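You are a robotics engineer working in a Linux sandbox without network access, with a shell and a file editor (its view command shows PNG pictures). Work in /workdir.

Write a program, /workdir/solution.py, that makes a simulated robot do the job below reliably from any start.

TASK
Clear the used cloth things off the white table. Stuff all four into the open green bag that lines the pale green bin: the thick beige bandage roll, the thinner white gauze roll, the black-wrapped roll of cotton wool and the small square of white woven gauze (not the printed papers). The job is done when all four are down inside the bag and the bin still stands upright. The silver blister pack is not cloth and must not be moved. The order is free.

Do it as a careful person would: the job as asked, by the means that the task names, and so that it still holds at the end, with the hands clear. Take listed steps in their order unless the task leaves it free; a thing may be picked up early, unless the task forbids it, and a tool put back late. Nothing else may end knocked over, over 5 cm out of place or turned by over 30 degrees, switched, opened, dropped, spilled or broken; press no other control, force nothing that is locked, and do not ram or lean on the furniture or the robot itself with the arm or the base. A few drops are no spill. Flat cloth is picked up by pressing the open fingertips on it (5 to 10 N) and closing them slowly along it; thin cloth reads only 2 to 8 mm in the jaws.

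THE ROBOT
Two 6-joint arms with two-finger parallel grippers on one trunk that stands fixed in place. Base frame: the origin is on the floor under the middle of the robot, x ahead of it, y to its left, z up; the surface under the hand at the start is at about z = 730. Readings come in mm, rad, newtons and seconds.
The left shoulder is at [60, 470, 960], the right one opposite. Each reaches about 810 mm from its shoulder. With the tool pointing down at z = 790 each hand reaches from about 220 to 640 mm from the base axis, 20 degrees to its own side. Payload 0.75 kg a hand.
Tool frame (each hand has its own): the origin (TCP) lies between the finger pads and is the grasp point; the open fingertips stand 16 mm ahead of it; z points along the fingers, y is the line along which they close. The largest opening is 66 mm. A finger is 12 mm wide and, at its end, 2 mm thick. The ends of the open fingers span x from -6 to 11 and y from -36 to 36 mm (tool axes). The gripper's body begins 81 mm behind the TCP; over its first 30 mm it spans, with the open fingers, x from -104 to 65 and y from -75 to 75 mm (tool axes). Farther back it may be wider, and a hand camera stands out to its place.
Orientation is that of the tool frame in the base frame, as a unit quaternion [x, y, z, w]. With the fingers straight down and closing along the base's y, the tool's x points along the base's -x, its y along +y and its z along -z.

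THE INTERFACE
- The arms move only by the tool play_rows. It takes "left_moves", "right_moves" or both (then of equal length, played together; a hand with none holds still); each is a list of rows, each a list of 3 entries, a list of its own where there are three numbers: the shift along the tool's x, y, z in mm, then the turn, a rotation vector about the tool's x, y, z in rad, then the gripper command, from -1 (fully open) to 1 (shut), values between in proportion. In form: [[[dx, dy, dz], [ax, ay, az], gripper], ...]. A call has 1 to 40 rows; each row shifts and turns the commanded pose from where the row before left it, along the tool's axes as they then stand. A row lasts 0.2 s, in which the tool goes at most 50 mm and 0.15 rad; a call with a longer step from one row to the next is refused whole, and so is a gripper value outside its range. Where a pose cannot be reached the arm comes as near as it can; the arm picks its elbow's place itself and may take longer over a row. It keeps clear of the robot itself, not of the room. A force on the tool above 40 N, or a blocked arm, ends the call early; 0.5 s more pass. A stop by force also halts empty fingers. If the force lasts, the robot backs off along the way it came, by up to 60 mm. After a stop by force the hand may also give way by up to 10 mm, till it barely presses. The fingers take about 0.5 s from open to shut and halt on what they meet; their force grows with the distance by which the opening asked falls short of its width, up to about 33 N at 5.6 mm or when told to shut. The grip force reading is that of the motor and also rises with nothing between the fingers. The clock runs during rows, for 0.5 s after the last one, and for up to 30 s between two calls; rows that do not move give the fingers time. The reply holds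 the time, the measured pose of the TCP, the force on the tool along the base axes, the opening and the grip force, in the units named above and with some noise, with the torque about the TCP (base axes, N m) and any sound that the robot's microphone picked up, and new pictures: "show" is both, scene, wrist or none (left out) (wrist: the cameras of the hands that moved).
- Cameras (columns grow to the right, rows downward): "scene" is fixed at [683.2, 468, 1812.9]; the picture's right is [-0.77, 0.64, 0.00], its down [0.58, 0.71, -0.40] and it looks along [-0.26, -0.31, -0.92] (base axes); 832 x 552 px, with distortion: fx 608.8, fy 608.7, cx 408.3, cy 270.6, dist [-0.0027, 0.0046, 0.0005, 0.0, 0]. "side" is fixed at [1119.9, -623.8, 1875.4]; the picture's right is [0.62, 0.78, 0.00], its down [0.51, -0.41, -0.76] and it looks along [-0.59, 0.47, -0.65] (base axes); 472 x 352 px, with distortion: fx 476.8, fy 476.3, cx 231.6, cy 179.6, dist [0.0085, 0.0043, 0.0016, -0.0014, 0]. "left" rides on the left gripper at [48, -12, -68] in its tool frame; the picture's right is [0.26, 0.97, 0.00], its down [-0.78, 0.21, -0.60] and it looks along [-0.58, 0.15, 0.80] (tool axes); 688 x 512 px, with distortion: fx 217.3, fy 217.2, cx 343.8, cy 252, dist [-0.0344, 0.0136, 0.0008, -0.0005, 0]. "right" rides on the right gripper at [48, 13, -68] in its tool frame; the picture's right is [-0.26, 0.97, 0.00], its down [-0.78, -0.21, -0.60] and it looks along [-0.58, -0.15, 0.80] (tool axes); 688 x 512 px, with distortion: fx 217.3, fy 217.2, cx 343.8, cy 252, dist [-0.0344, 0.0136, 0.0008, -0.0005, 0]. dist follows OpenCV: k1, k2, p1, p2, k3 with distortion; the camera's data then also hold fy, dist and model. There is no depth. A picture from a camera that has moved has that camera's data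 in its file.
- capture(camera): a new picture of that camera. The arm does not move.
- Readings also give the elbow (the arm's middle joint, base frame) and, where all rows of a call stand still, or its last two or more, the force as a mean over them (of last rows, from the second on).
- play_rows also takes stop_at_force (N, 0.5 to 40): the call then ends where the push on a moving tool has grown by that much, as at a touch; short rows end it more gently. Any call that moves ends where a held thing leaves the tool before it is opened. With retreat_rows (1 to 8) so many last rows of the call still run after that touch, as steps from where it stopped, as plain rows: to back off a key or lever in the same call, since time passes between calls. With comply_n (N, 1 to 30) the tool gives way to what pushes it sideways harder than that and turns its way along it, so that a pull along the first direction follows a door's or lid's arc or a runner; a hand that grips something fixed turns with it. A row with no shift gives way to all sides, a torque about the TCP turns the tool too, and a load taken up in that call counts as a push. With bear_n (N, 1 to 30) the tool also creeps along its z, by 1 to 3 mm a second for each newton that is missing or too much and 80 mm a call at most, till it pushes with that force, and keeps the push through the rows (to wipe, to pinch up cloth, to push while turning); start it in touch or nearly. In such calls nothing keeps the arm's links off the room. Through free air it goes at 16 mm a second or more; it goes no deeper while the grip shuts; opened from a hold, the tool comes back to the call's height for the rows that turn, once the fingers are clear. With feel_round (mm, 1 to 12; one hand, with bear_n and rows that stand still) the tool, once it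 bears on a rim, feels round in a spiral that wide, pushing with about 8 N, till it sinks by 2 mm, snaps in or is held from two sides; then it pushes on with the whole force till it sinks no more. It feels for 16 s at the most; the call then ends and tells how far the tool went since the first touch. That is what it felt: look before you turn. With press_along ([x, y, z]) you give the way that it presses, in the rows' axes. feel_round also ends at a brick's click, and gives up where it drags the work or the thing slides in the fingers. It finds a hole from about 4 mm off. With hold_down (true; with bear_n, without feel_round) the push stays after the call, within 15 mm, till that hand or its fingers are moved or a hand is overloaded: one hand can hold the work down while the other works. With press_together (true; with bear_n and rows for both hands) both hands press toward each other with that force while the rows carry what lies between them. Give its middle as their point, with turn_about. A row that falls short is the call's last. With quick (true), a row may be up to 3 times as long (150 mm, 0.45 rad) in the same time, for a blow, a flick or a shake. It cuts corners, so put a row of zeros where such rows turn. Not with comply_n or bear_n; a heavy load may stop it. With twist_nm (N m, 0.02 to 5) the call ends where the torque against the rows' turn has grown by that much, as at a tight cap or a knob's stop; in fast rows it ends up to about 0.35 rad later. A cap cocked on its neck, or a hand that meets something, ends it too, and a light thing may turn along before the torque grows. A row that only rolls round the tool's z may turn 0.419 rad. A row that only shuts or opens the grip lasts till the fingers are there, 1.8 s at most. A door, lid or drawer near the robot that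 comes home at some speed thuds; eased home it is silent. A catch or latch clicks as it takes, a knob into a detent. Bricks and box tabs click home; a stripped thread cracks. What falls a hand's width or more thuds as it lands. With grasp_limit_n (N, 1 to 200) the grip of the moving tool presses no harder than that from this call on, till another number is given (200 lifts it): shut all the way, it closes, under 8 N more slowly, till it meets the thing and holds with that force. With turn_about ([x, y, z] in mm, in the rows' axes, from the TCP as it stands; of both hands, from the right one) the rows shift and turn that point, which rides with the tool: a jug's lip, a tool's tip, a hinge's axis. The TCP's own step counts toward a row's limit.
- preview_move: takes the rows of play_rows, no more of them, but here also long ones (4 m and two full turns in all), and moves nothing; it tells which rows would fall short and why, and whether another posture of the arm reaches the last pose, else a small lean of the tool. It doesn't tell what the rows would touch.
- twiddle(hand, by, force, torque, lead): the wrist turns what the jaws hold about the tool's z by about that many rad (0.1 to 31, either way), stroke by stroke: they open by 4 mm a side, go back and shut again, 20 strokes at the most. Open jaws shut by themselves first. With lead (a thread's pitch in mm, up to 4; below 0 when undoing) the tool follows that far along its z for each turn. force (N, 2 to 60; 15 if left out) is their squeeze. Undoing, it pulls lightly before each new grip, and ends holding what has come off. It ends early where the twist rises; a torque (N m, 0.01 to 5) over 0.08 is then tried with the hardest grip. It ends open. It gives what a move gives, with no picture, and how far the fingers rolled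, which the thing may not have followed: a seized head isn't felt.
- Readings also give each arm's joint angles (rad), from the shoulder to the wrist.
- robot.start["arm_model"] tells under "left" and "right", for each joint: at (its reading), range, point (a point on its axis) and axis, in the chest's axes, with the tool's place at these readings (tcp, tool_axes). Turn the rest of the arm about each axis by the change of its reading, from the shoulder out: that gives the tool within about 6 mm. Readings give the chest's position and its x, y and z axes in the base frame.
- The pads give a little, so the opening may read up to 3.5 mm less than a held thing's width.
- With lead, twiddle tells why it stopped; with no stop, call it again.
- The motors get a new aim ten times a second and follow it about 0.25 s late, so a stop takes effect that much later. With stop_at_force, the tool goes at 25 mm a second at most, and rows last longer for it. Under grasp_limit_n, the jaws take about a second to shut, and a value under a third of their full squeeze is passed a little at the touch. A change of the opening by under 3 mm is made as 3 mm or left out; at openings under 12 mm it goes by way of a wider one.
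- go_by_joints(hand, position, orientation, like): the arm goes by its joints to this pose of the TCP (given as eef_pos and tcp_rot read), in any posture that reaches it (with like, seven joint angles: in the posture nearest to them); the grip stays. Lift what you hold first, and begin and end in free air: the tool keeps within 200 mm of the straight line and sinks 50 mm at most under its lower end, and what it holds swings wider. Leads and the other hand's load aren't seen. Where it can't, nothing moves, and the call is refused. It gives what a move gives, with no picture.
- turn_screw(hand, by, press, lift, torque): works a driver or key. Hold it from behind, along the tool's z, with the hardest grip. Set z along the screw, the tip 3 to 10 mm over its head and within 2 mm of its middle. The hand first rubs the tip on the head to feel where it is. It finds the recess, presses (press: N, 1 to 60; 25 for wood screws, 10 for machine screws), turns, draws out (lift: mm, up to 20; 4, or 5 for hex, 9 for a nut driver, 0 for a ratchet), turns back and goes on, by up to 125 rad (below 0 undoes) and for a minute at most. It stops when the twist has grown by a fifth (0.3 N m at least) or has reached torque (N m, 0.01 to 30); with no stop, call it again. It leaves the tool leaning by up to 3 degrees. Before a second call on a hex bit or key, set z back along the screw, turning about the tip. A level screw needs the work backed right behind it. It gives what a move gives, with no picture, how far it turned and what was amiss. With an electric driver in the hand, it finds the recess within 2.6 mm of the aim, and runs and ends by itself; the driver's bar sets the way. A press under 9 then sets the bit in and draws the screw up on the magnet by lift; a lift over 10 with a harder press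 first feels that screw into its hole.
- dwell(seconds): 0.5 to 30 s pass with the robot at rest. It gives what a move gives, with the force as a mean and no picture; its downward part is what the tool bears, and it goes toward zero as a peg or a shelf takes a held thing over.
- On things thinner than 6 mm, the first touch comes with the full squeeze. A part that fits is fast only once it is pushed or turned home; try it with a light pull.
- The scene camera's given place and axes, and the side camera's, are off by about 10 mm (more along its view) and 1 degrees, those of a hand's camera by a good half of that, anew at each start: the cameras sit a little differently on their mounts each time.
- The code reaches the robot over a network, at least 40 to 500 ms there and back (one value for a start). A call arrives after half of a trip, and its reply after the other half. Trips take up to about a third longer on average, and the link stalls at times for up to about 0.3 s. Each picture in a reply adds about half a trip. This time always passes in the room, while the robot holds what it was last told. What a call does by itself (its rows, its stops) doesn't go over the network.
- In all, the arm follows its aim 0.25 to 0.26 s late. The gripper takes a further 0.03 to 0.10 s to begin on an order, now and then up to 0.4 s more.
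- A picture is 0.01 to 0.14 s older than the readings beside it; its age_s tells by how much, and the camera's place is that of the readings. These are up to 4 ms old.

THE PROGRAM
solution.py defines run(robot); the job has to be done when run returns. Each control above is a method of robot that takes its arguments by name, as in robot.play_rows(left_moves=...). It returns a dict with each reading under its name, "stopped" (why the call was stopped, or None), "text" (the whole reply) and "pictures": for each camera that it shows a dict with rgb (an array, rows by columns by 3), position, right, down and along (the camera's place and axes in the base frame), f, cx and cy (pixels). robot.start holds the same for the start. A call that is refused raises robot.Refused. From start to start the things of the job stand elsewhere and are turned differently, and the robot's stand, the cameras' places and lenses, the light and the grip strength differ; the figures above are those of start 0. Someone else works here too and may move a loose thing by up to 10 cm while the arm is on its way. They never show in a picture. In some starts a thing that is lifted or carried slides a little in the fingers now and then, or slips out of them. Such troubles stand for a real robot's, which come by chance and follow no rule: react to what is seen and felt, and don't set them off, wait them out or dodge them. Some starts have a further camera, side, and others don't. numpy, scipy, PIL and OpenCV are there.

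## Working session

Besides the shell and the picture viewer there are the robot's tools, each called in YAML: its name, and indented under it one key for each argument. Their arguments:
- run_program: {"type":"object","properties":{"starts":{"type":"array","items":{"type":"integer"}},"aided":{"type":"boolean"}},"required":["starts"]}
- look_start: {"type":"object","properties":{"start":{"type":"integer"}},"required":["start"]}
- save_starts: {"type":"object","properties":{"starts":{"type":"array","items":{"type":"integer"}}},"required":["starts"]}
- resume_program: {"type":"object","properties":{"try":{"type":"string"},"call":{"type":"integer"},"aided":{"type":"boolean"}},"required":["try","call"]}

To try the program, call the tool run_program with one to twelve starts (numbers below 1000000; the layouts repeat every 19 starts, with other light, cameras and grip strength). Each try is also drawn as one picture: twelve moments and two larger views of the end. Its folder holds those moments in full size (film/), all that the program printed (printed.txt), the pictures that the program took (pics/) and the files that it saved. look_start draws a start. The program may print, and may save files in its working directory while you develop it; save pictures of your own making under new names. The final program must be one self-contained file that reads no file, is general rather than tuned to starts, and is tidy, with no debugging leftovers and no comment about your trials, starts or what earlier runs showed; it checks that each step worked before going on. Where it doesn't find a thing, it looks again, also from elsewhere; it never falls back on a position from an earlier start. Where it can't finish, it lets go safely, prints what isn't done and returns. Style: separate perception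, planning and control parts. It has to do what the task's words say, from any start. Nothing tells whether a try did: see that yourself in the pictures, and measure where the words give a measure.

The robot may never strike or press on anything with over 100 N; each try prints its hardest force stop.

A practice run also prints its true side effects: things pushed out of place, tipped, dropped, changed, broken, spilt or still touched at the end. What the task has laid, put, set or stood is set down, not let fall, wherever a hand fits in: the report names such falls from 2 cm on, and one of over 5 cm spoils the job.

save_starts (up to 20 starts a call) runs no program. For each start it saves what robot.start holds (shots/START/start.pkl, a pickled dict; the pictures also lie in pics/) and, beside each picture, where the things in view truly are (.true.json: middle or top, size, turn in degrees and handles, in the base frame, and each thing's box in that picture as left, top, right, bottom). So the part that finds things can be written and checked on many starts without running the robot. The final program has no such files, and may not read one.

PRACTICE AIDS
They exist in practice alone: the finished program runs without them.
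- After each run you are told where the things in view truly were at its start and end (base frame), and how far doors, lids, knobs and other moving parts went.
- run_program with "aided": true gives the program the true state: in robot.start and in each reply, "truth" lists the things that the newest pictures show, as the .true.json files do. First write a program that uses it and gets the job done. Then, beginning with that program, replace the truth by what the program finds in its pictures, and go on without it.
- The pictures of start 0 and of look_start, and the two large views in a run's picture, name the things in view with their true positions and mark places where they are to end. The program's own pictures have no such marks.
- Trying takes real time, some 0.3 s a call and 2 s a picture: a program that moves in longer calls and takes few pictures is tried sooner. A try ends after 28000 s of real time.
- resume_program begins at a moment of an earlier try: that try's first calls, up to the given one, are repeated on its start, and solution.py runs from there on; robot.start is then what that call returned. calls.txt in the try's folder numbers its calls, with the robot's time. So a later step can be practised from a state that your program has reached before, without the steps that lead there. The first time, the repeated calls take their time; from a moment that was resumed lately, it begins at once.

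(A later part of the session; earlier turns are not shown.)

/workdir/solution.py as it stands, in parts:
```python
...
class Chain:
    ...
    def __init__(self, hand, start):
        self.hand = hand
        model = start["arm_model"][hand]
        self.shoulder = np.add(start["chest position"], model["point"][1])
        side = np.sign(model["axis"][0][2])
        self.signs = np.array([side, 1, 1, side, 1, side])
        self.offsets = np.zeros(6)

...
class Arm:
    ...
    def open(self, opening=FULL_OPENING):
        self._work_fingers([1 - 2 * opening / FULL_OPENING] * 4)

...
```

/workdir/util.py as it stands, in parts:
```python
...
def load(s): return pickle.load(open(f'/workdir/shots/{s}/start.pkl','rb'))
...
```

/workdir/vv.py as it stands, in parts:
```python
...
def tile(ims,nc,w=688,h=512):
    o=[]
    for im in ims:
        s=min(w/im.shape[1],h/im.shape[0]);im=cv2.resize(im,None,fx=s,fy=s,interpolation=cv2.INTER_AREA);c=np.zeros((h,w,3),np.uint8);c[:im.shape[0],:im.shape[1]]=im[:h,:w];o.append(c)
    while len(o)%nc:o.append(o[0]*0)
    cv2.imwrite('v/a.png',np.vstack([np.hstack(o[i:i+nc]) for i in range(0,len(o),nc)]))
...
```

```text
truly, at the end (base frame, mm): blister pack middle [412.0, -93.0, 732.0], turned 35.0 degrees; crepe bandage middle [421.0, 419.0, 758.0]; waste bin middle [414.0, 369.0, 861.0], turned -16.0 degrees; gauze bandage middle [430.0, 360.0, 749.0]; cotton wool roll middle [402.0, 364.0, 773.0]; gauze swab middle [464.0, 369.0, 743.0], its own corners [[445.0, 330.0, 735.0], [504.0, 354.0, 753.0], [475.0, 405.0, 745.0], [426.0, 389.0, 737.0]], 78% lying open; hand gel pump bottle pump middle [312.0, -525.0, 928.0], slid to -0.0 (shut 0.0, open 13.0); lid middle [310.0, -620.0, 940.0], turned 100.0 degrees; lid middle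 [405.0, -490.0, 859.0], turned 80.0 degrees; bin liner middle [427.0, 371.0, 877.0]; hand gel pump bottle middle [310.0, -515.0, 818.0], turned 100.0 degrees; water bottle middle [310.0, -620.0, 836.0], turned 100.0 degrees; medicine bottle middle [405.0, -490.0, 798.0], turned 80.0 degrees; rubber stamp middle [300.0, -425.0, 769.0], turned 80.0 degrees; bin handle middle [570.0, 337.0, 891.0], turned to -0.0 degrees (shut 0.0, open 220.0); tumbler middle [400.0, -600.0, 776.0], turned 0.0 degrees
truly, parts that move: hand gel pump bottle pump slides from 0 (shut) to 13 (open) mm: -0 at the start, -0 to -0 on the way, -0 at the end; bin handle turns from 0 (shut) to 220 (open) degrees: -0 at the start, -0 to -0 on the way, -0 at the end; Monday lid turns from 0 (shut) to 125 (open) degrees: -0 at the start, -0 to -0 on the way, -0 at the end; Tuesday lid turns from 0 (shut) to 125 (open) degrees: -0 at the start, -0 to -0 on the way, -0 at the end; tweezer arm turns from 0 (shut) to 2 (open) degrees: -0 at the start, -0 to -0 on the way, -0 at the end; Wednesday lid turns from 0 (shut) to 125 (open) degrees: -0 at the start, -0 to -0 on the way, -0 at the end; Thursday lid turns from 0 (shut) to 125 (open) degrees: -0 at the start, -0 to -0 on the way, -0 at the end; Friday lid turns from 0 (shut) to 125 (open) degrees: -0 at the start, -0 to -0 on the way, -0 at the end
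All four things are in the bag, and the bin stands.

start 3008: the program ran to its end; ended at 321 s after 121 calls; force stops 0; side effects: none; picture: runs/017_start3008/film.png
truly, at the start (base frame, mm): blister pack middle [572.0, -146.0, 732.0], turned 171.0 degrees; crepe bandage middle [559.0, 80.0, 750.0]; waste bin middle [519.0, 334.0, 861.0], turned 10.0 degrees; gauze bandage middle [420.0, 80.0, 745.0]; cotton wool roll middle [550.0, -29.0, 747.0]; gauze swab middle [420.0, -40.0, 731.0], its own corners [[400.0, -85.0, 731.0], [465.0, -60.0, 731.0], [440.0, 5.0, 731.0], [375.0, -20.0, 731.0]], 100% lying open; hand gel pump bottle pump middle [412.0, -525.0, 928.0], slid to -0.0 (shut 0.0, open 13.0); lid middle [410.0, -620.0, 940.0], turned 100.0 degrees; lid middle [505.0, -490.0, 859.0], turned 80.0 degrees; hand gel pump bottle middle [410.0, -515.0, 818.0], turned 100.0 degrees; water bottle middle [410.0, -620.0, 836.0], turned 100.0 degrees; bin liner middle [521.0, 334.0, 875.0]; rubber stamp middle [400.0, -425.0, 769.0], turned 80.0 degrees; medicine bottle middle [505.0, -490.0, 798.0], turned 80.0 degrees
truly, at the end (base frame, mm): blister pack middle [572.0, -146.0, 732.0], turned 171.0 degrees; crepe bandage middle [543.0, 373.0, 757.0]; waste bin middle [519.0, 334.0, 861.0], turned 10.0 degrees; gauze bandage middle [483.0, 323.0, 749.0]; cotton wool roll middle [542.0, 324.0, 753.0]; gauze swab middle [509.0, 342.0, 741.0], its own corners [[490.0, 336.0, 764.0], [530.0, 304.0, 745.0], [543.0, 360.0, 735.0], [479.0, 373.0, 748.0]], 64% lying open; hand gel pump bottle pump middle [412.0, -525.0, 928.0], slid to -0.0 (shut 0.0, open 13.0); lid middle [410.0, -620.0, 940.0], turned 100.0 degrees; lid middle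 [505.0, -490.0, 859.0], turned 80.0 degrees; hand gel pump bottle middle [410.0, -515.0, 818.0], turned 100.0 degrees; bin liner middle [516.0, 339.0, 875.0]; water bottle middle [410.0, -620.0, 836.0], turned 100.0 degrees; rubber stamp middle [400.0, -425.0, 769.0], turned 80.0 degrees; medicine bottle middle [505.0, -490.0, 798.0], turned 80.0 degrees
truly, parts that move: hand gel pump bottle pump slides from 0 (shut) to 13 (open) mm: -0 at the start, -0 to -0 on the way, -0 at the end; bin handle turns from 0 (shut) to 220 (open) degrees: -0 at the start, -0 to -0 on the way, -0 at the end; Monday lid turns from 0 (shut) to 125 (open) degrees: -0 at the start, -0 to -0 on the way, -0 at the end; Tuesday lid turns from 0 (shut) to 125 (open) degrees: -0 at the start, -0 to -0 on the way, -0 at the end; tweezer arm turns from 0 (shut) to 2 (open) degrees: -0 at the start, -0 to -0 on the way, -0 at the end; Wednesday lid turns from 0 (shut) to 125 (open) degrees: -0 at the start, -0 to -0 on the way, -0 at the end; Thursday lid turns from 0 (shut) to 125 (open) degrees: -0 at the start, -0 to -0 on the way, -0 at the end; Friday lid turns from 0 (shut) to 125 (open) degrees: -0 at the start, -0 to -0 on the way, -0 at the end
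All four things are in the bag, and the bin stands.

start 3009: the program ran to its end; ended at 316 s after 121 calls; force stops 0; side effects: none; picture: runs/017_start3009/film.png
truly, at the start (base frame, mm): blister pack middle [500.0, -115.0, 732.0], turned -132.0 degrees; crepe bandage middle [559.0, 80.0, 750.0]; waste bin middle [499.0, 325.0, 861.0], turned 176.0 degrees; gauze bandage middle [420.0, 80.0, 745.0]; cotton wool roll middle [550.0, -29.0, 747.0]; gauze swab middle [420.0, -40.0, 731.0], its own corners [[400.0, -85.0, 731.0], [465.0, -60.0, 731.0], [440.0, 5.0, 731.0], [375.0, -20.0, 731.0]], 100% lying open; hand gel pump bottle pump middle [412.0, -525.0, 928.0], slid to -0.0 (shut 0.0, open 13.0); lid middle [410.0, -620.0, 940.0], turned 100.0 degrees; bin handle middle [340.0, 325.0, 891.0], turned to -0.0 degrees (shut 0.0, open 220.0); lid middle [505.0, -490.0, 859.0], turned 80.0 degrees; bin liner middle [497.0, 325.0, 875.0]; hand gel pump bottle middle [410.0, -515.0, 818.0], turned 100.0 degrees; water bottle middle [410.0, -620.0, 836.0], turned 100.0 degrees; rubber stamp middle [400.0, -425.0, 769.0], turned 80.0 degrees; medicine bottle middle [505.0, -490.0, 798.0], turned 80.0 degrees
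truly, at the end (base frame, mm): blister pack middle [500.0, -115.0, 732.0], turned -132.0 degrees; crepe bandage middle [449.0, 276.0, 754.0]; waste bin middle [499.0, 325.0, 861.0], turned 176.0 degrees; gauze bandage middle [487.0, 347.0, 748.0]; cotton wool roll middle [528.0, 326.0, 754.0]; gauze swab middle [518.0, 295.0, 741.0], its own corners [[484.0, 284.0, 736.0], [521.0, 255.0, 749.0], [551.0, 305.0, 736.0], [509.0, 330.0, 743.0]], 59% lying open; hand gel pump bottle pump middle [412.0, -525.0, 928.0], slid to -0.0 (shut 0.0, open 13.0); lid middle [410.0, -620.0, 940.0], turned 100.0 degrees; bin handle middle [340.0, 325.0, 891.0], turned to -0.0 degrees (shut 0.0, open 220.0); lid middle [505.0, -490.0, 859.0], turned 80.0 degrees; bin liner middle [488.0, 321.0, 875.0]; hand gel pump bottle middle [410.0, -515.0, 818.0], turned 100.0 degrees; water bottle middle [410.0, -620.0, 836.0], turned 100.0 degrees; rubber stamp middle [400.0, -425.0, 769.0], turned 80.0 degrees; medicine bottle middle [505.0, -490.0, 798.0], turned 80.0 degrees
truly, parts that move: hand gel pump bottle pump slides from 0 (shut) to 13 (open) mm: -0 at the start, -0 to -0 on the way, -0 at the end; bin handle turns from 0 (shut) to 220 (open) degrees: -0 at the start, -0 to -0 on the way, -0 at the end; Monday lid turns from 0 (shut) to 125 (open) degrees: -0 at the start, -0 to -0 on the way, -0 at the end; Tuesday lid turns from 0 (shut) to 125 (open) degrees: -0 at the start, -0 to -0 on the way, -0 at the end; tweezer arm turns from 0 (shut) to 2 (open) degrees: -0 at the start, -0 to -0 on the way, -0 at the end; Wednesday lid turns from 0 (shut) to 125 (open) degrees: -0 at the start, -0 to -0 on the way, -0 at the end; Thursday lid turns from 0 (shut) to 125 (open) degrees: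 -0 at the start, -0 to -0 on the way, -0 at the end; Friday lid turns from 0 (shut) to 125 (open) degrees: -0 at the start, -0 to -0 on the way, -0 at the end
All four things are in the bag, and the bin stands.

start 3010: the program ran to its end; ended at 290 s after 122 calls; force stops 0; side effects: none; picture: runs/017_start3010/film.png
truly, at the start (base frame, mm): blister pack middle [533.0, -109.0, 732.0], turned 119.0 degrees; crepe bandage middle [509.0, 80.0, 750.0]; waste bin middle [404.0, 372.0, 861.0], turned 164.0 degrees; gauze bandage middle [370.0, 80.0, 745.0]; cotton wool roll middle [500.0, -29.0, 747.0]; gauze swab middle [370.0, -40.0, 731.0], its own corners [[350.0, -85.0, 731.0], [415.0, -60.0, 731.0], [390.0, 5.0, 731.0], [325.0, -20.0, 731.0]], 100% lying open; hand gel pump bottle pump middle [362.0, -525.0, 928.0], slid to -0.0 (shut 0.0, open 13.0); lid middle [360.0, -620.0, 940.0], turned 100.0 degrees; bin handle middle [248.0, 403.0, 891.0], turned to -0.0 degrees (shut 0.0, open 220.0); bin liner middle [402.0, 373.0, 875.0]; lid middle [455.0, -490.0, 859.0], turned 80.0 degrees; hand gel pump bottle middle [360.0, -515.0, 818.0], turned 100.0 degrees; water bottle middle [360.0, -620.0, 836.0], turned 100.0 degrees; medicine bottle middle [455.0, -490.0, 798.0], turned 80.0 degrees; rubber stamp middle [350.0, -425.0, 769.0], turned 80.0 degrees; tumbler middle [450.0, -600.0, 776.0], turned 0.0 degrees
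truly, at the end (base frame, mm): blister pack middle [533.0, -109.0, 732.0], turned 119.0 degrees; crepe bandage middle [404.0, 320.0, 754.0]; waste bin middle [404.0, 372.0, 861.0], turned 165.0 degrees; gauze bandage middle [354.0, 366.0, 751.0]; cotton wool roll middle [437.0, 355.0, 760.0]; gauze swab middle [379.0, 367.0, 737.0], its own corners [[414.0, 353.0, 740.0], [395.0, 405.0, 741.0], [345.0, 378.0, 738.0], [362.0, 332.0, 735.0]], 65% lying open; hand gel pump bottle pump middle [362.0, -525.0, 928.0], slid to -0.0 (shut 0.0, open 13.0); lid middle [360.0, -620.0, 940.0], turned 100.0 degrees; bin handle middle [248.0, 403.0, 891.0], turned to -0.0 degrees (shut 0.0, open 220.0); bin liner middle [393.0, 370.0, 874.0]; lid middle [455.0, -490.0, 859.0], turned 80.0 degrees; hand gel pump bottle middle [360.0, -515.0, 818.0], turned 100.0 degrees; water bottle middle [360.0, -620.0, 836.0], turned 100.0 degrees; medicine bottle middle [455.0, -490.0, 798.0], turned 80.0 degrees; rubber stamp middle [350.0, -425.0, 769.0], turned 80.0 degrees; tumbler middle [450.0, -600.0, 776.0], turned 0.0 degrees
truly, parts that move: hand gel pump bottle pump slides from 0 (shut) to 13 (open) mm: -0 at the start, -0 to -0 on the way, -0 at the end; bin handle turns from 0 (shut) to 220 (open) degrees: -0 at the start, -0 to -0 on the way, -0 at the end; Monday lid turns from 0 (shut) to 125 (open) degrees: -0 at the start, -0 to -0 on the way, -0 at the end; Tuesday lid turns from 0 (shut) to 125 (open) degrees: -0 at the start, -0 to -0 on the way, -0 at the end; tweezer arm turns from 0 (shut) to 2 (open) degrees: -0 at the start, -0 to -0 on the way, -0 at the end; Wednesday lid turns from 0 (shut) to 125 (open) degrees: -0 at the start, -0 to -0 on the way, -0 at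 the end; Thursday lid turns from 0 (shut) to 125 (open) degrees: -0 at the start, -0 to -0 on the way, -0 at the end
All four things are in the bag, and the bin stands.

start 45678: the program ran to its end; ended at 286 s after 123 calls; force stops 0; side effects: none; picture: runs/017_start45678/film.png
truly, at the start (base frame, mm): blister pack middle [447.0, -91.0, 732.0], turned -178.0 degrees; crepe bandage middle [509.0, 80.0, 750.0]; waste bin middle [424.0, 342.0, 861.0], turned 150.0 degrees; gauze bandage middle [370.0, 80.0, 745.0]; cotton wool roll middle [500.0, -29.0, 747.0]; gauze swab middle [370.0, -40.0, 731.0], its own corners [[350.0, -85.0, 731.0], [415.0, -60.0, 731.0], [390.0, 5.0, 731.0], [325.0, -20.0, 731.0]], 100% lying open; hand gel pump bottle pump middle [362.0, -525.0, 928.0], slid to -0.0 (shut 0.0, open 13.0); lid middle [360.0, -620.0, 940.0], turned 100.0 degrees; bin handle middle [281.0, 411.0, 891.0], turned to -0.0 degrees (shut 0.0, open 220.0); bin liner middle [422.0, 343.0, 875.0]; lid middle [455.0, -490.0, 859.0], turned 80.0 degrees; hand gel pump bottle middle [360.0, -515.0, 818.0], turned 100.0 degrees; water bottle middle [360.0, -620.0, 836.0], turned 100.0 degrees; medicine bottle middle [455.0, -490.0, 798.0], turned 80.0 degrees; rubber stamp middle [350.0, -425.0, 769.0], turned 80.0 degrees; tumbler middle [450.0, -600.0, 776.0], turned 0.0 degrees
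truly, at the end (base frame, mm): blister pack middle [447.0, -91.0, 732.0], turned -178.0 degrees; crepe bandage middle [457.0, 298.0, 756.0]; waste bin middle [424.0, 342.0, 861.0], turned 150.0 degrees; gauze bandage middle [470.0, 351.0, 750.0]; cotton wool roll middle [394.0, 320.0, 762.0]; gauze swab middle [431.0, 338.0, 740.0], its own corners [[461.0, 314.0, 740.0], [452.0, 372.0, 742.0], [400.0, 351.0, 738.0], [403.0, 310.0, 748.0]], 68% lying open; hand gel pump bottle pump middle [362.0, -525.0, 928.0], slid to -0.0 (shut 0.0, open 13.0); lid middle [360.0, -620.0, 940.0], turned 100.0 degrees; bin handle middle [281.0, 411.0, 891.0], turned to -0.0 degrees (shut 0.0, open 220.0); lid middle [455.0, -490.0, 859.0], turned 80.0 degrees; bin liner middle [427.0, 341.0, 874.0]; hand gel pump bottle middle [360.0, -515.0, 818.0], turned 100.0 degrees; water bottle middle [360.0, -620.0, 836.0], turned 100.0 degrees; medicine bottle middle [455.0, -490.0, 798.0], turned 80.0 degrees; rubber stamp middle [350.0, -425.0, 769.0], turned 80.0 degrees; tumbler middle [450.0, -600.0, 776.0], turned 0.0 degrees
truly, parts that move: hand gel pump bottle pump slides from 0 (shut) to 13 (open) mm: -0 at the start, -0 to -0 on the way, -0 at the end; bin handle turns from 0 (shut) to 220 (open) degrees: -0 at the start, -0 to -0 on the way, -0 at the end; Monday lid turns from 0 (shut) to 125 (open) degrees: -0 at the start, -0 to -0 on the way, -0 at the end; Tuesday lid turns from 0 (shut) to 125 (open) degrees: -0 at the start, -0 to -0 on the way, -0 at the end; tweezer arm turns from 0 (shut) to 2 (open) degrees: -0 at the start, -0 to -0 on the way, -0 at the end; Wednesday lid turns from 0 (shut) to 125 (open) degrees: -0 at the start, -0 to -0 on the way, -0 at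 the end; Thursday lid turns from 0 (shut) to 125 (open) degrees: -0 at the start, -0 to -0 on the way, -0 at the end; Friday lid turns from 0 (shut) to 125 (open) degrees: -0 at the start, -0 to -0 on the way, -0 at the end
All four things are in the bag, and the bin stands.

start 123456: the program ran to its end; ended at 305 s after 125 calls; force stops 0; side effects: none; picture: runs/017_start123456/film.png
truly, at the start (base frame, mm): blister pack middle [421.0, -130.0, 732.0], turned 2.0 degrees; crepe bandage middle [509.0, 80.0, 750.0]; waste bin middle [392.0, 350.0, 861.0], turned -87.0 degrees; gauze bandage middle [370.0, 80.0, 745.0]; cotton wool roll middle [500.0, -29.0, 747.0]; gauze swab middle [370.0, -40.0, 731.0], its own corners [[350.0, -85.0, 731.0], [415.0, -60.0, 731.0], [390.0, 5.0, 731.0], [325.0, -20.0, 731.0]], 100% lying open; hand gel pump bottle pump middle [362.0, -525.0, 928.0], slid to -0.0 (shut 0.0, open 13.0); lid middle [360.0, -620.0, 940.0], turned 100.0 degrees; bin liner middle [392.0, 348.0, 875.0]; bin handle middle [411.0, 192.0, 891.0], turned to -0.0 degrees (shut 0.0, open 220.0); lid middle [455.0, -490.0, 859.0], turned 80.0 degrees; hand gel pump bottle middle [360.0, -515.0, 818.0], turned 100.0 degrees; water bottle middle [360.0, -620.0, 836.0], turned 100.0 degrees; medicine bottle middle [455.0, -490.0, 798.0], turned 80.0 degrees; rubber stamp middle [350.0, -425.0, 769.0], turned 80.0 degrees; tumbler middle [450.0, -600.0, 776.0], turned 0.0 degrees
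truly, at the end (base frame, mm): blister pack middle [421.0, -130.0, 732.0], turned 2.0 degrees; crepe bandage middle [376.0, 357.0, 756.0]; waste bin middle [392.0, 350.0, 861.0], turned -87.0 degrees; gauze bandage middle [460.0, 314.0, 750.0]; cotton wool roll middle [431.0, 314.0, 772.0]; gauze swab middle [392.0, 336.0, 738.0], its own corners [[372.0, 314.0, 735.0], [403.0, 298.0, 743.0], [416.0, 357.0, 749.0], [372.0, 365.0, 735.0]], 52% lying open; hand gel pump bottle pump middle [362.0, -525.0, 928.0], slid to -0.0 (shut 0.0, open 13.0); lid middle [360.0, -620.0, 940.0], turned 100.0 degrees; bin liner middle [399.0, 344.0, 875.0]; lid middle [455.0, -490.0, 859.0], turned 80.0 degrees; hand gel pump bottle middle [360.0, -515.0, 818.0], turned 100.0 degrees; water bottle middle [360.0, -620.0, 836.0], turned 100.0 degrees; medicine bottle middle [455.0, -490.0, 798.0], turned 80.0 degrees; rubber stamp middle [350.0, -425.0, 769.0], turned 80.0 degrees; bin handle middle [411.0, 192.0, 891.0], turned to -0.0 degrees (shut 0.0, open 220.0); tumbler middle [450.0, -600.0, 776.0], turned 0.0 degrees
truly, parts that move: hand gel pump bottle pump slides from 0 (shut) to 13 (open) mm: -0 at the start, -0 to -0 on the way, -0 at the end; bin handle turns from 0 (shut) to 220 (open) degrees: -0 at the start, -0 to -0 on the way, -0 at the end; Monday lid turns from 0 (shut) to 125 (open) degrees: -0 at the start, -0 to -0 on the way, -0 at the end; Tuesday lid turns from 0 (shut) to 125 (open) degrees: -0 at the start, -0 to -0 on the way, -0 at the end; tweezer arm turns from 0 (shut) to 2 (open) degrees: -0 at the start, -0 to -0 on the way, -0 at the end; Wednesday lid turns from 0 (shut) to 125 (open) degrees: -0 at the start, -0 to -0 on the way, -0 at the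 end; Thursday lid turns from 0 (shut) to 125 (open) degrees: -0 at the start, -0 to -0 on the way, -0 at the end; Friday lid turns from 0 (shut) to 125 (open) degrees: -0 at the start, -0 to -0 on the way, -0 at the end
All four things are in the bag, and the bin stands.

start 500001: the program ran to its end; ended at 301 s after 120 calls; force stops 0; side effects: none; picture: runs/017_start500001/film.png
truly, at the start (base frame, mm): blister pack middle [633.0, -121.0, 732.0], turned 87.0 degrees; crepe bandage middle [559.0, 80.0, 750.0]; waste bin middle [507.0, 333.0, 861.0], turned 153.0 degrees; gauze bandage middle [420.0, 80.0, 745.0]; cotton wool roll middle [550.0, -29.0, 747.0]; gauze swab middle [420.0, -40.0, 731.0], its own corners [[400.0, -85.0, 731.0], [465.0, -60.0, 731.0], [440.0, 5.0, 731.0], [375.0, -20.0, 731.0]], 100% lying open; hand gel pump bottle pump middle [412.0, -525.0, 928.0], slid to -0.0 (shut 0.0, open 13.0); lid middle [410.0, -620.0, 940.0], turned 100.0 degrees; bin handle middle [361.0, 396.0, 891.0], turned to -0.0 degrees (shut 0.0, open 220.0); bin liner middle [505.0, 334.0, 875.0]; lid middle [505.0, -490.0, 859.0], turned 80.0 degrees; hand gel pump bottle middle [410.0, -515.0, 818.0], turned 100.0 degrees; water bottle middle [410.0, -620.0, 836.0], turned 100.0 degrees; rubber stamp middle [400.0, -425.0, 769.0], turned 80.0 degrees; medicine bottle middle [505.0, -490.0, 798.0], turned 80.0 degrees
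truly, at the end (base frame, mm): blister pack middle [633.0, -121.0, 732.0], turned 87.0 degrees; crepe bandage middle [513.0, 275.0, 763.0]; waste bin middle [507.0, 333.0, 861.0], turned 153.0 degrees; gauze bandage middle [477.0, 323.0, 749.0]; cotton wool roll middle [517.0, 339.0, 769.0]; gauze swab middle [514.0, 343.0, 741.0], its own corners [[531.0, 366.0, 735.0], [539.0, 366.0, 745.0], [504.0, 321.0, 752.0], [498.0, 314.0, 735.0]], 31% lying open; hand gel pump bottle pump middle [412.0, -525.0, 928.0], slid to -0.0 (shut 0.0, open 13.0); lid middle [410.0, -620.0, 940.0], turned 100.0 degrees; bin handle middle [361.0, 396.0, 891.0], turned to -0.0 degrees (shut 0.0, open 220.0); lid middle [505.0, -490.0, 859.0], turned 80.0 degrees; bin liner middle [497.0, 331.0, 877.0]; hand gel pump bottle middle [410.0, -515.0, 818.0], turned 100.0 degrees; water bottle middle [410.0, -620.0, 836.0], turned 100.0 degrees; rubber stamp middle [400.0, -425.0, 769.0], turned 80.0 degrees; medicine bottle middle [505.0, -490.0, 798.0], turned 80.0 degrees
truly, parts that move: hand gel pump bottle pump slides from 0 (shut) to 13 (open) mm: -0 at the start, -0 to -0 on the way, -0 at the end; bin handle turns from 0 (shut) to 220 (open) degrees: -0 at the start, -0 to -0 on the way, -0 at the end; Monday lid turns from 0 (shut) to 125 (open) degrees: -0 at the start, -0 to -0 on the way, -0 at the end; Tuesday lid turns from 0 (shut) to 125 (open) degrees: -0 at the start, -0 to -0 on the way, -0 at the end; tweezer arm turns from 0 (shut) to 2 (open) degrees: -0 at the start, -0 to -0 on the way, -0 at the end; Wednesday lid turns from 0 (shut) to 125 (open) degrees: -0 at the start, -0 to -0 on the way, -0 at the end; Thursday lid turns from 0 (shut) to 125 (open) degrees: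 -0 at the start, -0 to -0 on the way, -0 at the end; Friday lid turns from 0 (shut) to 125 (open) degrees: -0 at the start, -0 to -0 on the way, -0 at the end
All four things are in the bag, and the bin stands.

start 777777: the program ran to its end; ended at 327 s after 128 calls; force stops 0; side effects: none; picture: runs/017_start777777/film.png
truly, at the start (base frame, mm): blister pack middle [450.0, -98.0, 732.0], turned -162.0 degrees; crepe bandage middle [509.0, 80.0, 750.0]; waste bin middle [432.0, 369.0, 861.0], turned 52.0 degrees; gauze bandage middle [370.0, 80.0, 745.0]; cotton wool roll middle [500.0, -29.0, 747.0]; gauze swab middle [370.0, -40.0, 731.0], its own corners [[350.0, -85.0, 731.0], [415.0, -60.0, 731.0], [390.0, 5.0, 731.0], [325.0, -20.0, 731.0]], 100% lying open; hand gel pump bottle pump middle [362.0, -525.0, 928.0], slid to -0.0 (shut 0.0, open 13.0); lid middle [360.0, -620.0, 940.0], turned 100.0 degrees; lid middle [455.0, -490.0, 859.0], turned 80.0 degrees; bin liner middle [433.0, 371.0, 875.0]; hand gel pump bottle middle [360.0, -515.0, 818.0], turned 100.0 degrees; water bottle middle [360.0, -620.0, 836.0], turned 100.0 degrees; medicine bottle middle [455.0, -490.0, 798.0], turned 80.0 degrees; rubber stamp middle [350.0, -425.0, 769.0], turned 80.0 degrees; tumbler middle [450.0, -600.0, 776.0], turned 0.0 degrees
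truly, at the end (base frame, mm): blister pack middle [450.0, -98.0, 732.0], turned -162.0 degrees; crepe bandage middle [447.0, 370.0, 754.0]; waste bin middle [432.0, 369.0, 861.0], turned 52.0 degrees; gauze bandage middle [389.0, 382.0, 750.0]; cotton wool roll middle [375.0, 416.0, 757.0]; gauze swab middle [409.0, 350.0, 738.0], its own corners [[373.0, 335.0, 742.0], [421.0, 310.0, 739.0], [436.0, 369.0, 735.0], [394.0, 387.0, 735.0]], 65% lying open; hand gel pump bottle pump middle [362.0, -525.0, 928.0], slid to -0.0 (shut 0.0, open 13.0); lid middle [360.0, -620.0, 940.0], turned 100.0 degrees; bin liner middle [426.0, 372.0, 875.0]; lid middle [455.0, -490.0, 859.0], turned 80.0 degrees; bin handle middle [521.0, 501.0, 891.0], turned to -0.0 degrees (shut 0.0, open 220.0); hand gel pump bottle middle [360.0, -515.0, 818.0], turned 100.0 degrees; water bottle middle [360.0, -620.0, 836.0], turned 100.0 degrees; medicine bottle middle [455.0, -490.0, 798.0], turned 80.0 degrees; rubber stamp middle [350.0, -425.0, 769.0], turned 80.0 degrees; tumbler middle [450.0, -600.0, 776.0], turned 0.0 degrees
truly, parts that move: hand gel pump bottle pump slides from 0 (shut) to 13 (open) mm: -0 at the start, -0 to -0 on the way, -0 at the end; bin handle turns from 0 (shut) to 220 (open) degrees: -0 at the start, -0 to -0 on the way, -0 at the end; Monday lid turns from 0 (shut) to 125 (open) degrees: -0 at the start, -0 to -0 on the way, -0 at the end; Tuesday lid turns from 0 (shut) to 125 (open) degrees: -0 at the start, -0 to -0 on the way, -0 at the end; tweezer arm turns from 0 (shut) to 2 (open) degrees: -0 at the start, -0 to -0 on the way, -0 at the end; Wednesday lid turns from 0 (shut) to 125 (open) degrees: -0 at the start, -0 to -0 on the way, -0 at the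 end; Thursday lid turns from 0 (shut) to 125 (open) degrees: -0 at the start, -0 to -0 on the way, -0 at the end; Friday lid turns from 0 (shut) to 125 (open) degrees: -0 at the start, -0 to -0 on the way, -0 at the end
All four things are in the bag, and the bin stands.

start 900123: the program ran to its end; ended at 327 s after 121 calls; force stops 0; side effects: none; picture: runs/017_start900123/film.png
truly, at the start (base frame, mm): blister pack middle [556.0, -101.0, 732.0], turned 122.0 degrees; crepe bandage middle [509.0, 80.0, 750.0]; waste bin middle [474.0, 377.0, 861.0], turned 161.0 degrees; gauze bandage middle [370.0, 80.0, 745.0]; cotton wool roll middle [500.0, -29.0, 747.0]; gauze swab middle [370.0, -40.0, 731.0], its own corners [[350.0, -85.0, 731.0], [415.0, -60.0, 731.0], [390.0, 5.0, 731.0], [325.0, -20.0, 731.0]], 100% lying open; hand gel pump bottle pump middle [362.0, -525.0, 928.0], slid to -0.0 (shut 0.0, open 13.0); lid middle [360.0, -620.0, 940.0], turned 100.0 degrees; lid middle [455.0, -490.0, 859.0], turned 80.0 degrees; bin handle middle [320.0, 419.0, 891.0], turned to -0.0 degrees (shut 0.0, open 220.0); hand gel pump bottle middle [360.0, -515.0, 818.0], turned 100.0 degrees; water bottle middle [360.0, -620.0, 836.0], turned 100.0 degrees; bin liner middle [472.0, 378.0, 875.0]; medicine bottle middle [455.0, -490.0, 798.0], turned 80.0 degrees; rubber stamp middle [350.0, -425.0, 769.0], turned 80.0 degrees; tumbler middle [450.0, -600.0, 776.0], turned 0.0 degrees
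truly, at the end (base frame, mm): blister pack middle [556.0, -101.0, 732.0], turned 122.0 degrees; crepe bandage middle [437.0, 340.0, 755.0]; waste bin middle [474.0, 377.0, 861.0], turned 161.0 degrees; gauze bandage middle [445.0, 429.0, 750.0]; cotton wool roll middle [517.0, 382.0, 766.0]; gauze swab middle [457.0, 372.0, 739.0], its own corners [[489.0, 352.0, 739.0], [484.0, 401.0, 743.0], [429.0, 395.0, 736.0], [428.0, 343.0, 735.0]], 65% lying open; hand gel pump bottle pump middle [362.0, -525.0, 928.0], slid to -0.0 (shut 0.0, open 13.0); lid middle [360.0, -620.0, 940.0], turned 100.0 degrees; bin handle middle [320.0, 419.0, 891.0], turned to -0.0 degrees (shut 0.0, open 220.0); lid middle [455.0, -490.0, 859.0], turned 80.0 degrees; bin liner middle [468.0, 376.0, 874.0]; hand gel pump bottle middle [360.0, -515.0, 818.0], turned 100.0 degrees; water bottle middle [360.0, -620.0, 836.0], turned 100.0 degrees; medicine bottle middle [455.0, -490.0, 798.0], turned 80.0 degrees; rubber stamp middle [350.0, -425.0, 769.0], turned 80.0 degrees; tumbler middle [450.0, -600.0, 776.0], turned 0.0 degrees
truly, parts that move: hand gel pump bottle pump slides from 0 (shut) to 13 (open) mm: -0 at the start, -0 to -0 on the way, -0 at the end; bin handle turns from 0 (shut) to 220 (open) degrees: -0 at the start, -0 to -0 on the way, -0 at the end; Monday lid turns from 0 (shut) to 125 (open) degrees: -0 at the start, -0 to -0 on the way, -0 at the end; Tuesday lid turns from 0 (shut) to 125 (open) degrees: -0 at the start, -0 to -0 on the way, -0 at the end; tweezer arm turns from 0 (shut) to 2 (open) degrees: -0 at the start, -0 to -0 on the way, -0 at the end; Wednesday lid turns from 0 (shut) to 125 (open) degrees: -0 at the start, -0 to -0 on the way, -0 at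 the end; Thursday lid turns from 0 (shut) to 125 (open) degrees: -0 at the start, -0 to -0 on the way, -0 at the end; Friday lid turns from 0 (shut) to 125 (open) degrees: -0 at the start, -0 to -0 on the way, -0 at the end
All four things are in the bag, and the bin stands.
```

```bash
cd /workdir; cmp solution.py runs/017_start900123/solution.py && cmp solution.py runs/015_start2004/solution.py && echo same; grep -nE '\bopen\(|pickle|truth|import |print\(|TODO|debug' solution.py; cat runs/01[57]_*/printed.txt | sort | uniq -c
python3 - <<'E'
from vv import *
import json,os
ims=[]
for d in sorted(glob.glob('runs/017_*')):
    fs=[f for f in sorted(glob.glob(d+'/pics/*_left.png'))]
    best=None
    for f in fs:
        j=json.load(open(f[:-4]+'.json'));p=j.get('position') or j.get('camera',{}).get('position')
        if p and 200<p[1]<450 and p[2]>1080 and p[0]>330: best=f
    im=cv2.imread(best or fs[-2]);im=np.uint8(np.clip(im*(200/np.percentile(im,92)),0,255))[:260,150:540].copy()
    cv2.putText(im,d.split('start')[1],(5,250),0,.8,(0,0,255),2);ims.append(im)
tile(ims,4,390,260)
E
```

```text
same
11:from dataclasses import dataclass
12:from itertools import product
14:import cv2
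15:import numpy as np
16:from scipy import optimize, sparse
17:from scipy.sparse.csgraph import dijkstra
18:from scipy.spatial.transform import Rotation, Slerp
1190:    def open(self, opening=FULL_OPENING):
1378:            arm.open(np.interp(thing.kind.width, (44, 70), (56, 46)))
1408:        self.arm.open()
1450:            self.arm.open()
1487:                print(f"Setback: {setback}.")
1496:        print(f"Not done: {'; '.join(undone)}." if undone else "All four things are in the bag, and the bin stands.")
     24 All four things are in the bag, and the bin stands.
      1 Setback: the fingers missed the gauze square.
```

View /workdir/v/a.png

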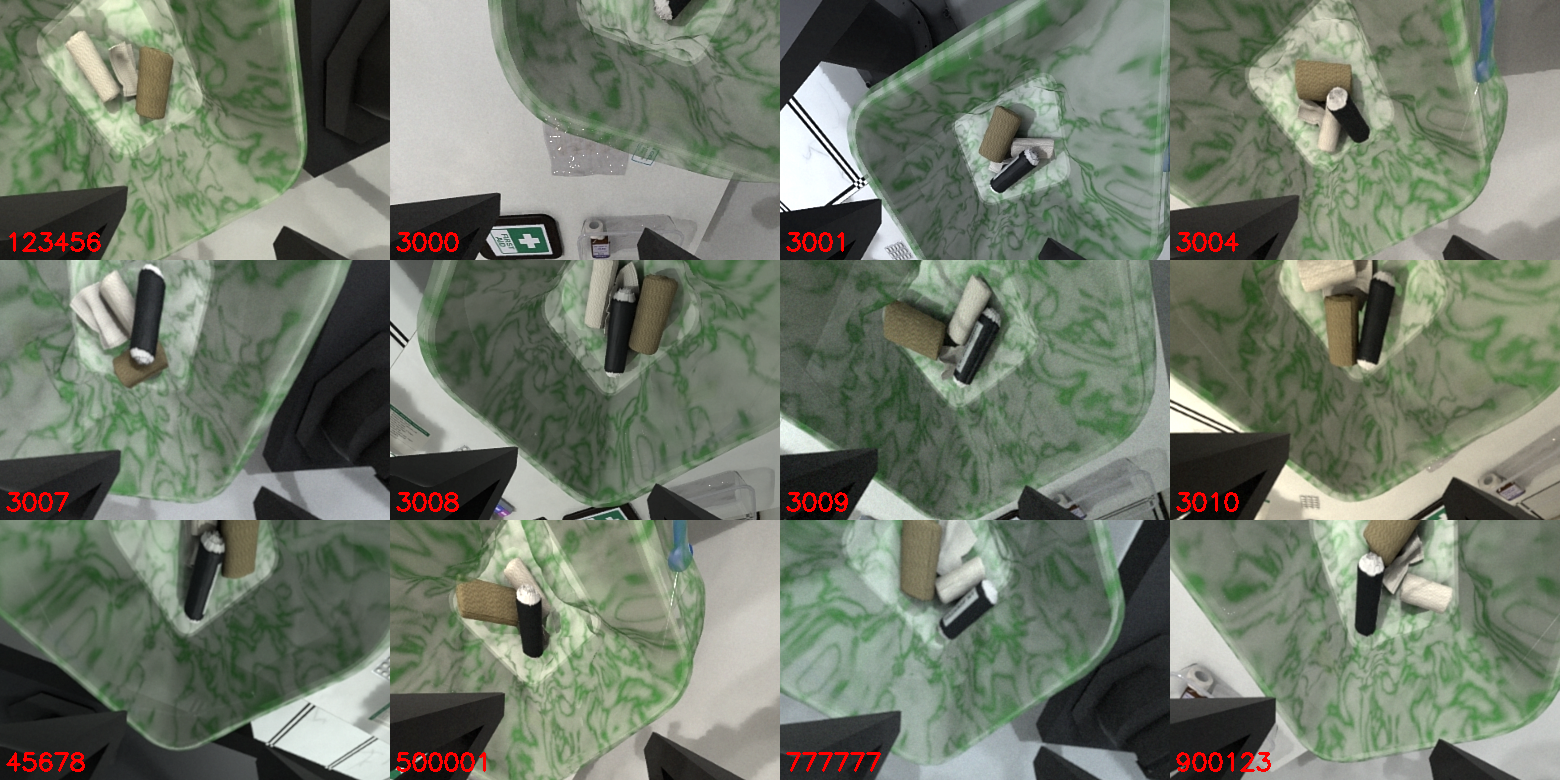

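```bash
cd /workdir && cmp solution.py final_015.py && echo "identical to tested build" && python3 -m py_compile solution.py && echo compiles && wc -l solution.py && grep -nE "open\(|pickle|imread|np\.load|truth|imwrite|\.save\(" solution.py | head
```

```text
identical to tested build
compiles
1503 solution.py
536:            if anchor and self._is_open(view.camera.name, reading):
542:    def _is_open(name, reading):
549:            alike = self.open_views[name] if self._is_open(name, reading) else []
1190:    def open(self, opening=FULL_OPENING):
1378:            arm.open(np.interp(thing.kind.width, (44, 70), (56, 46)))
1408:        self.arm.open()
1450:            self.arm.open()
```

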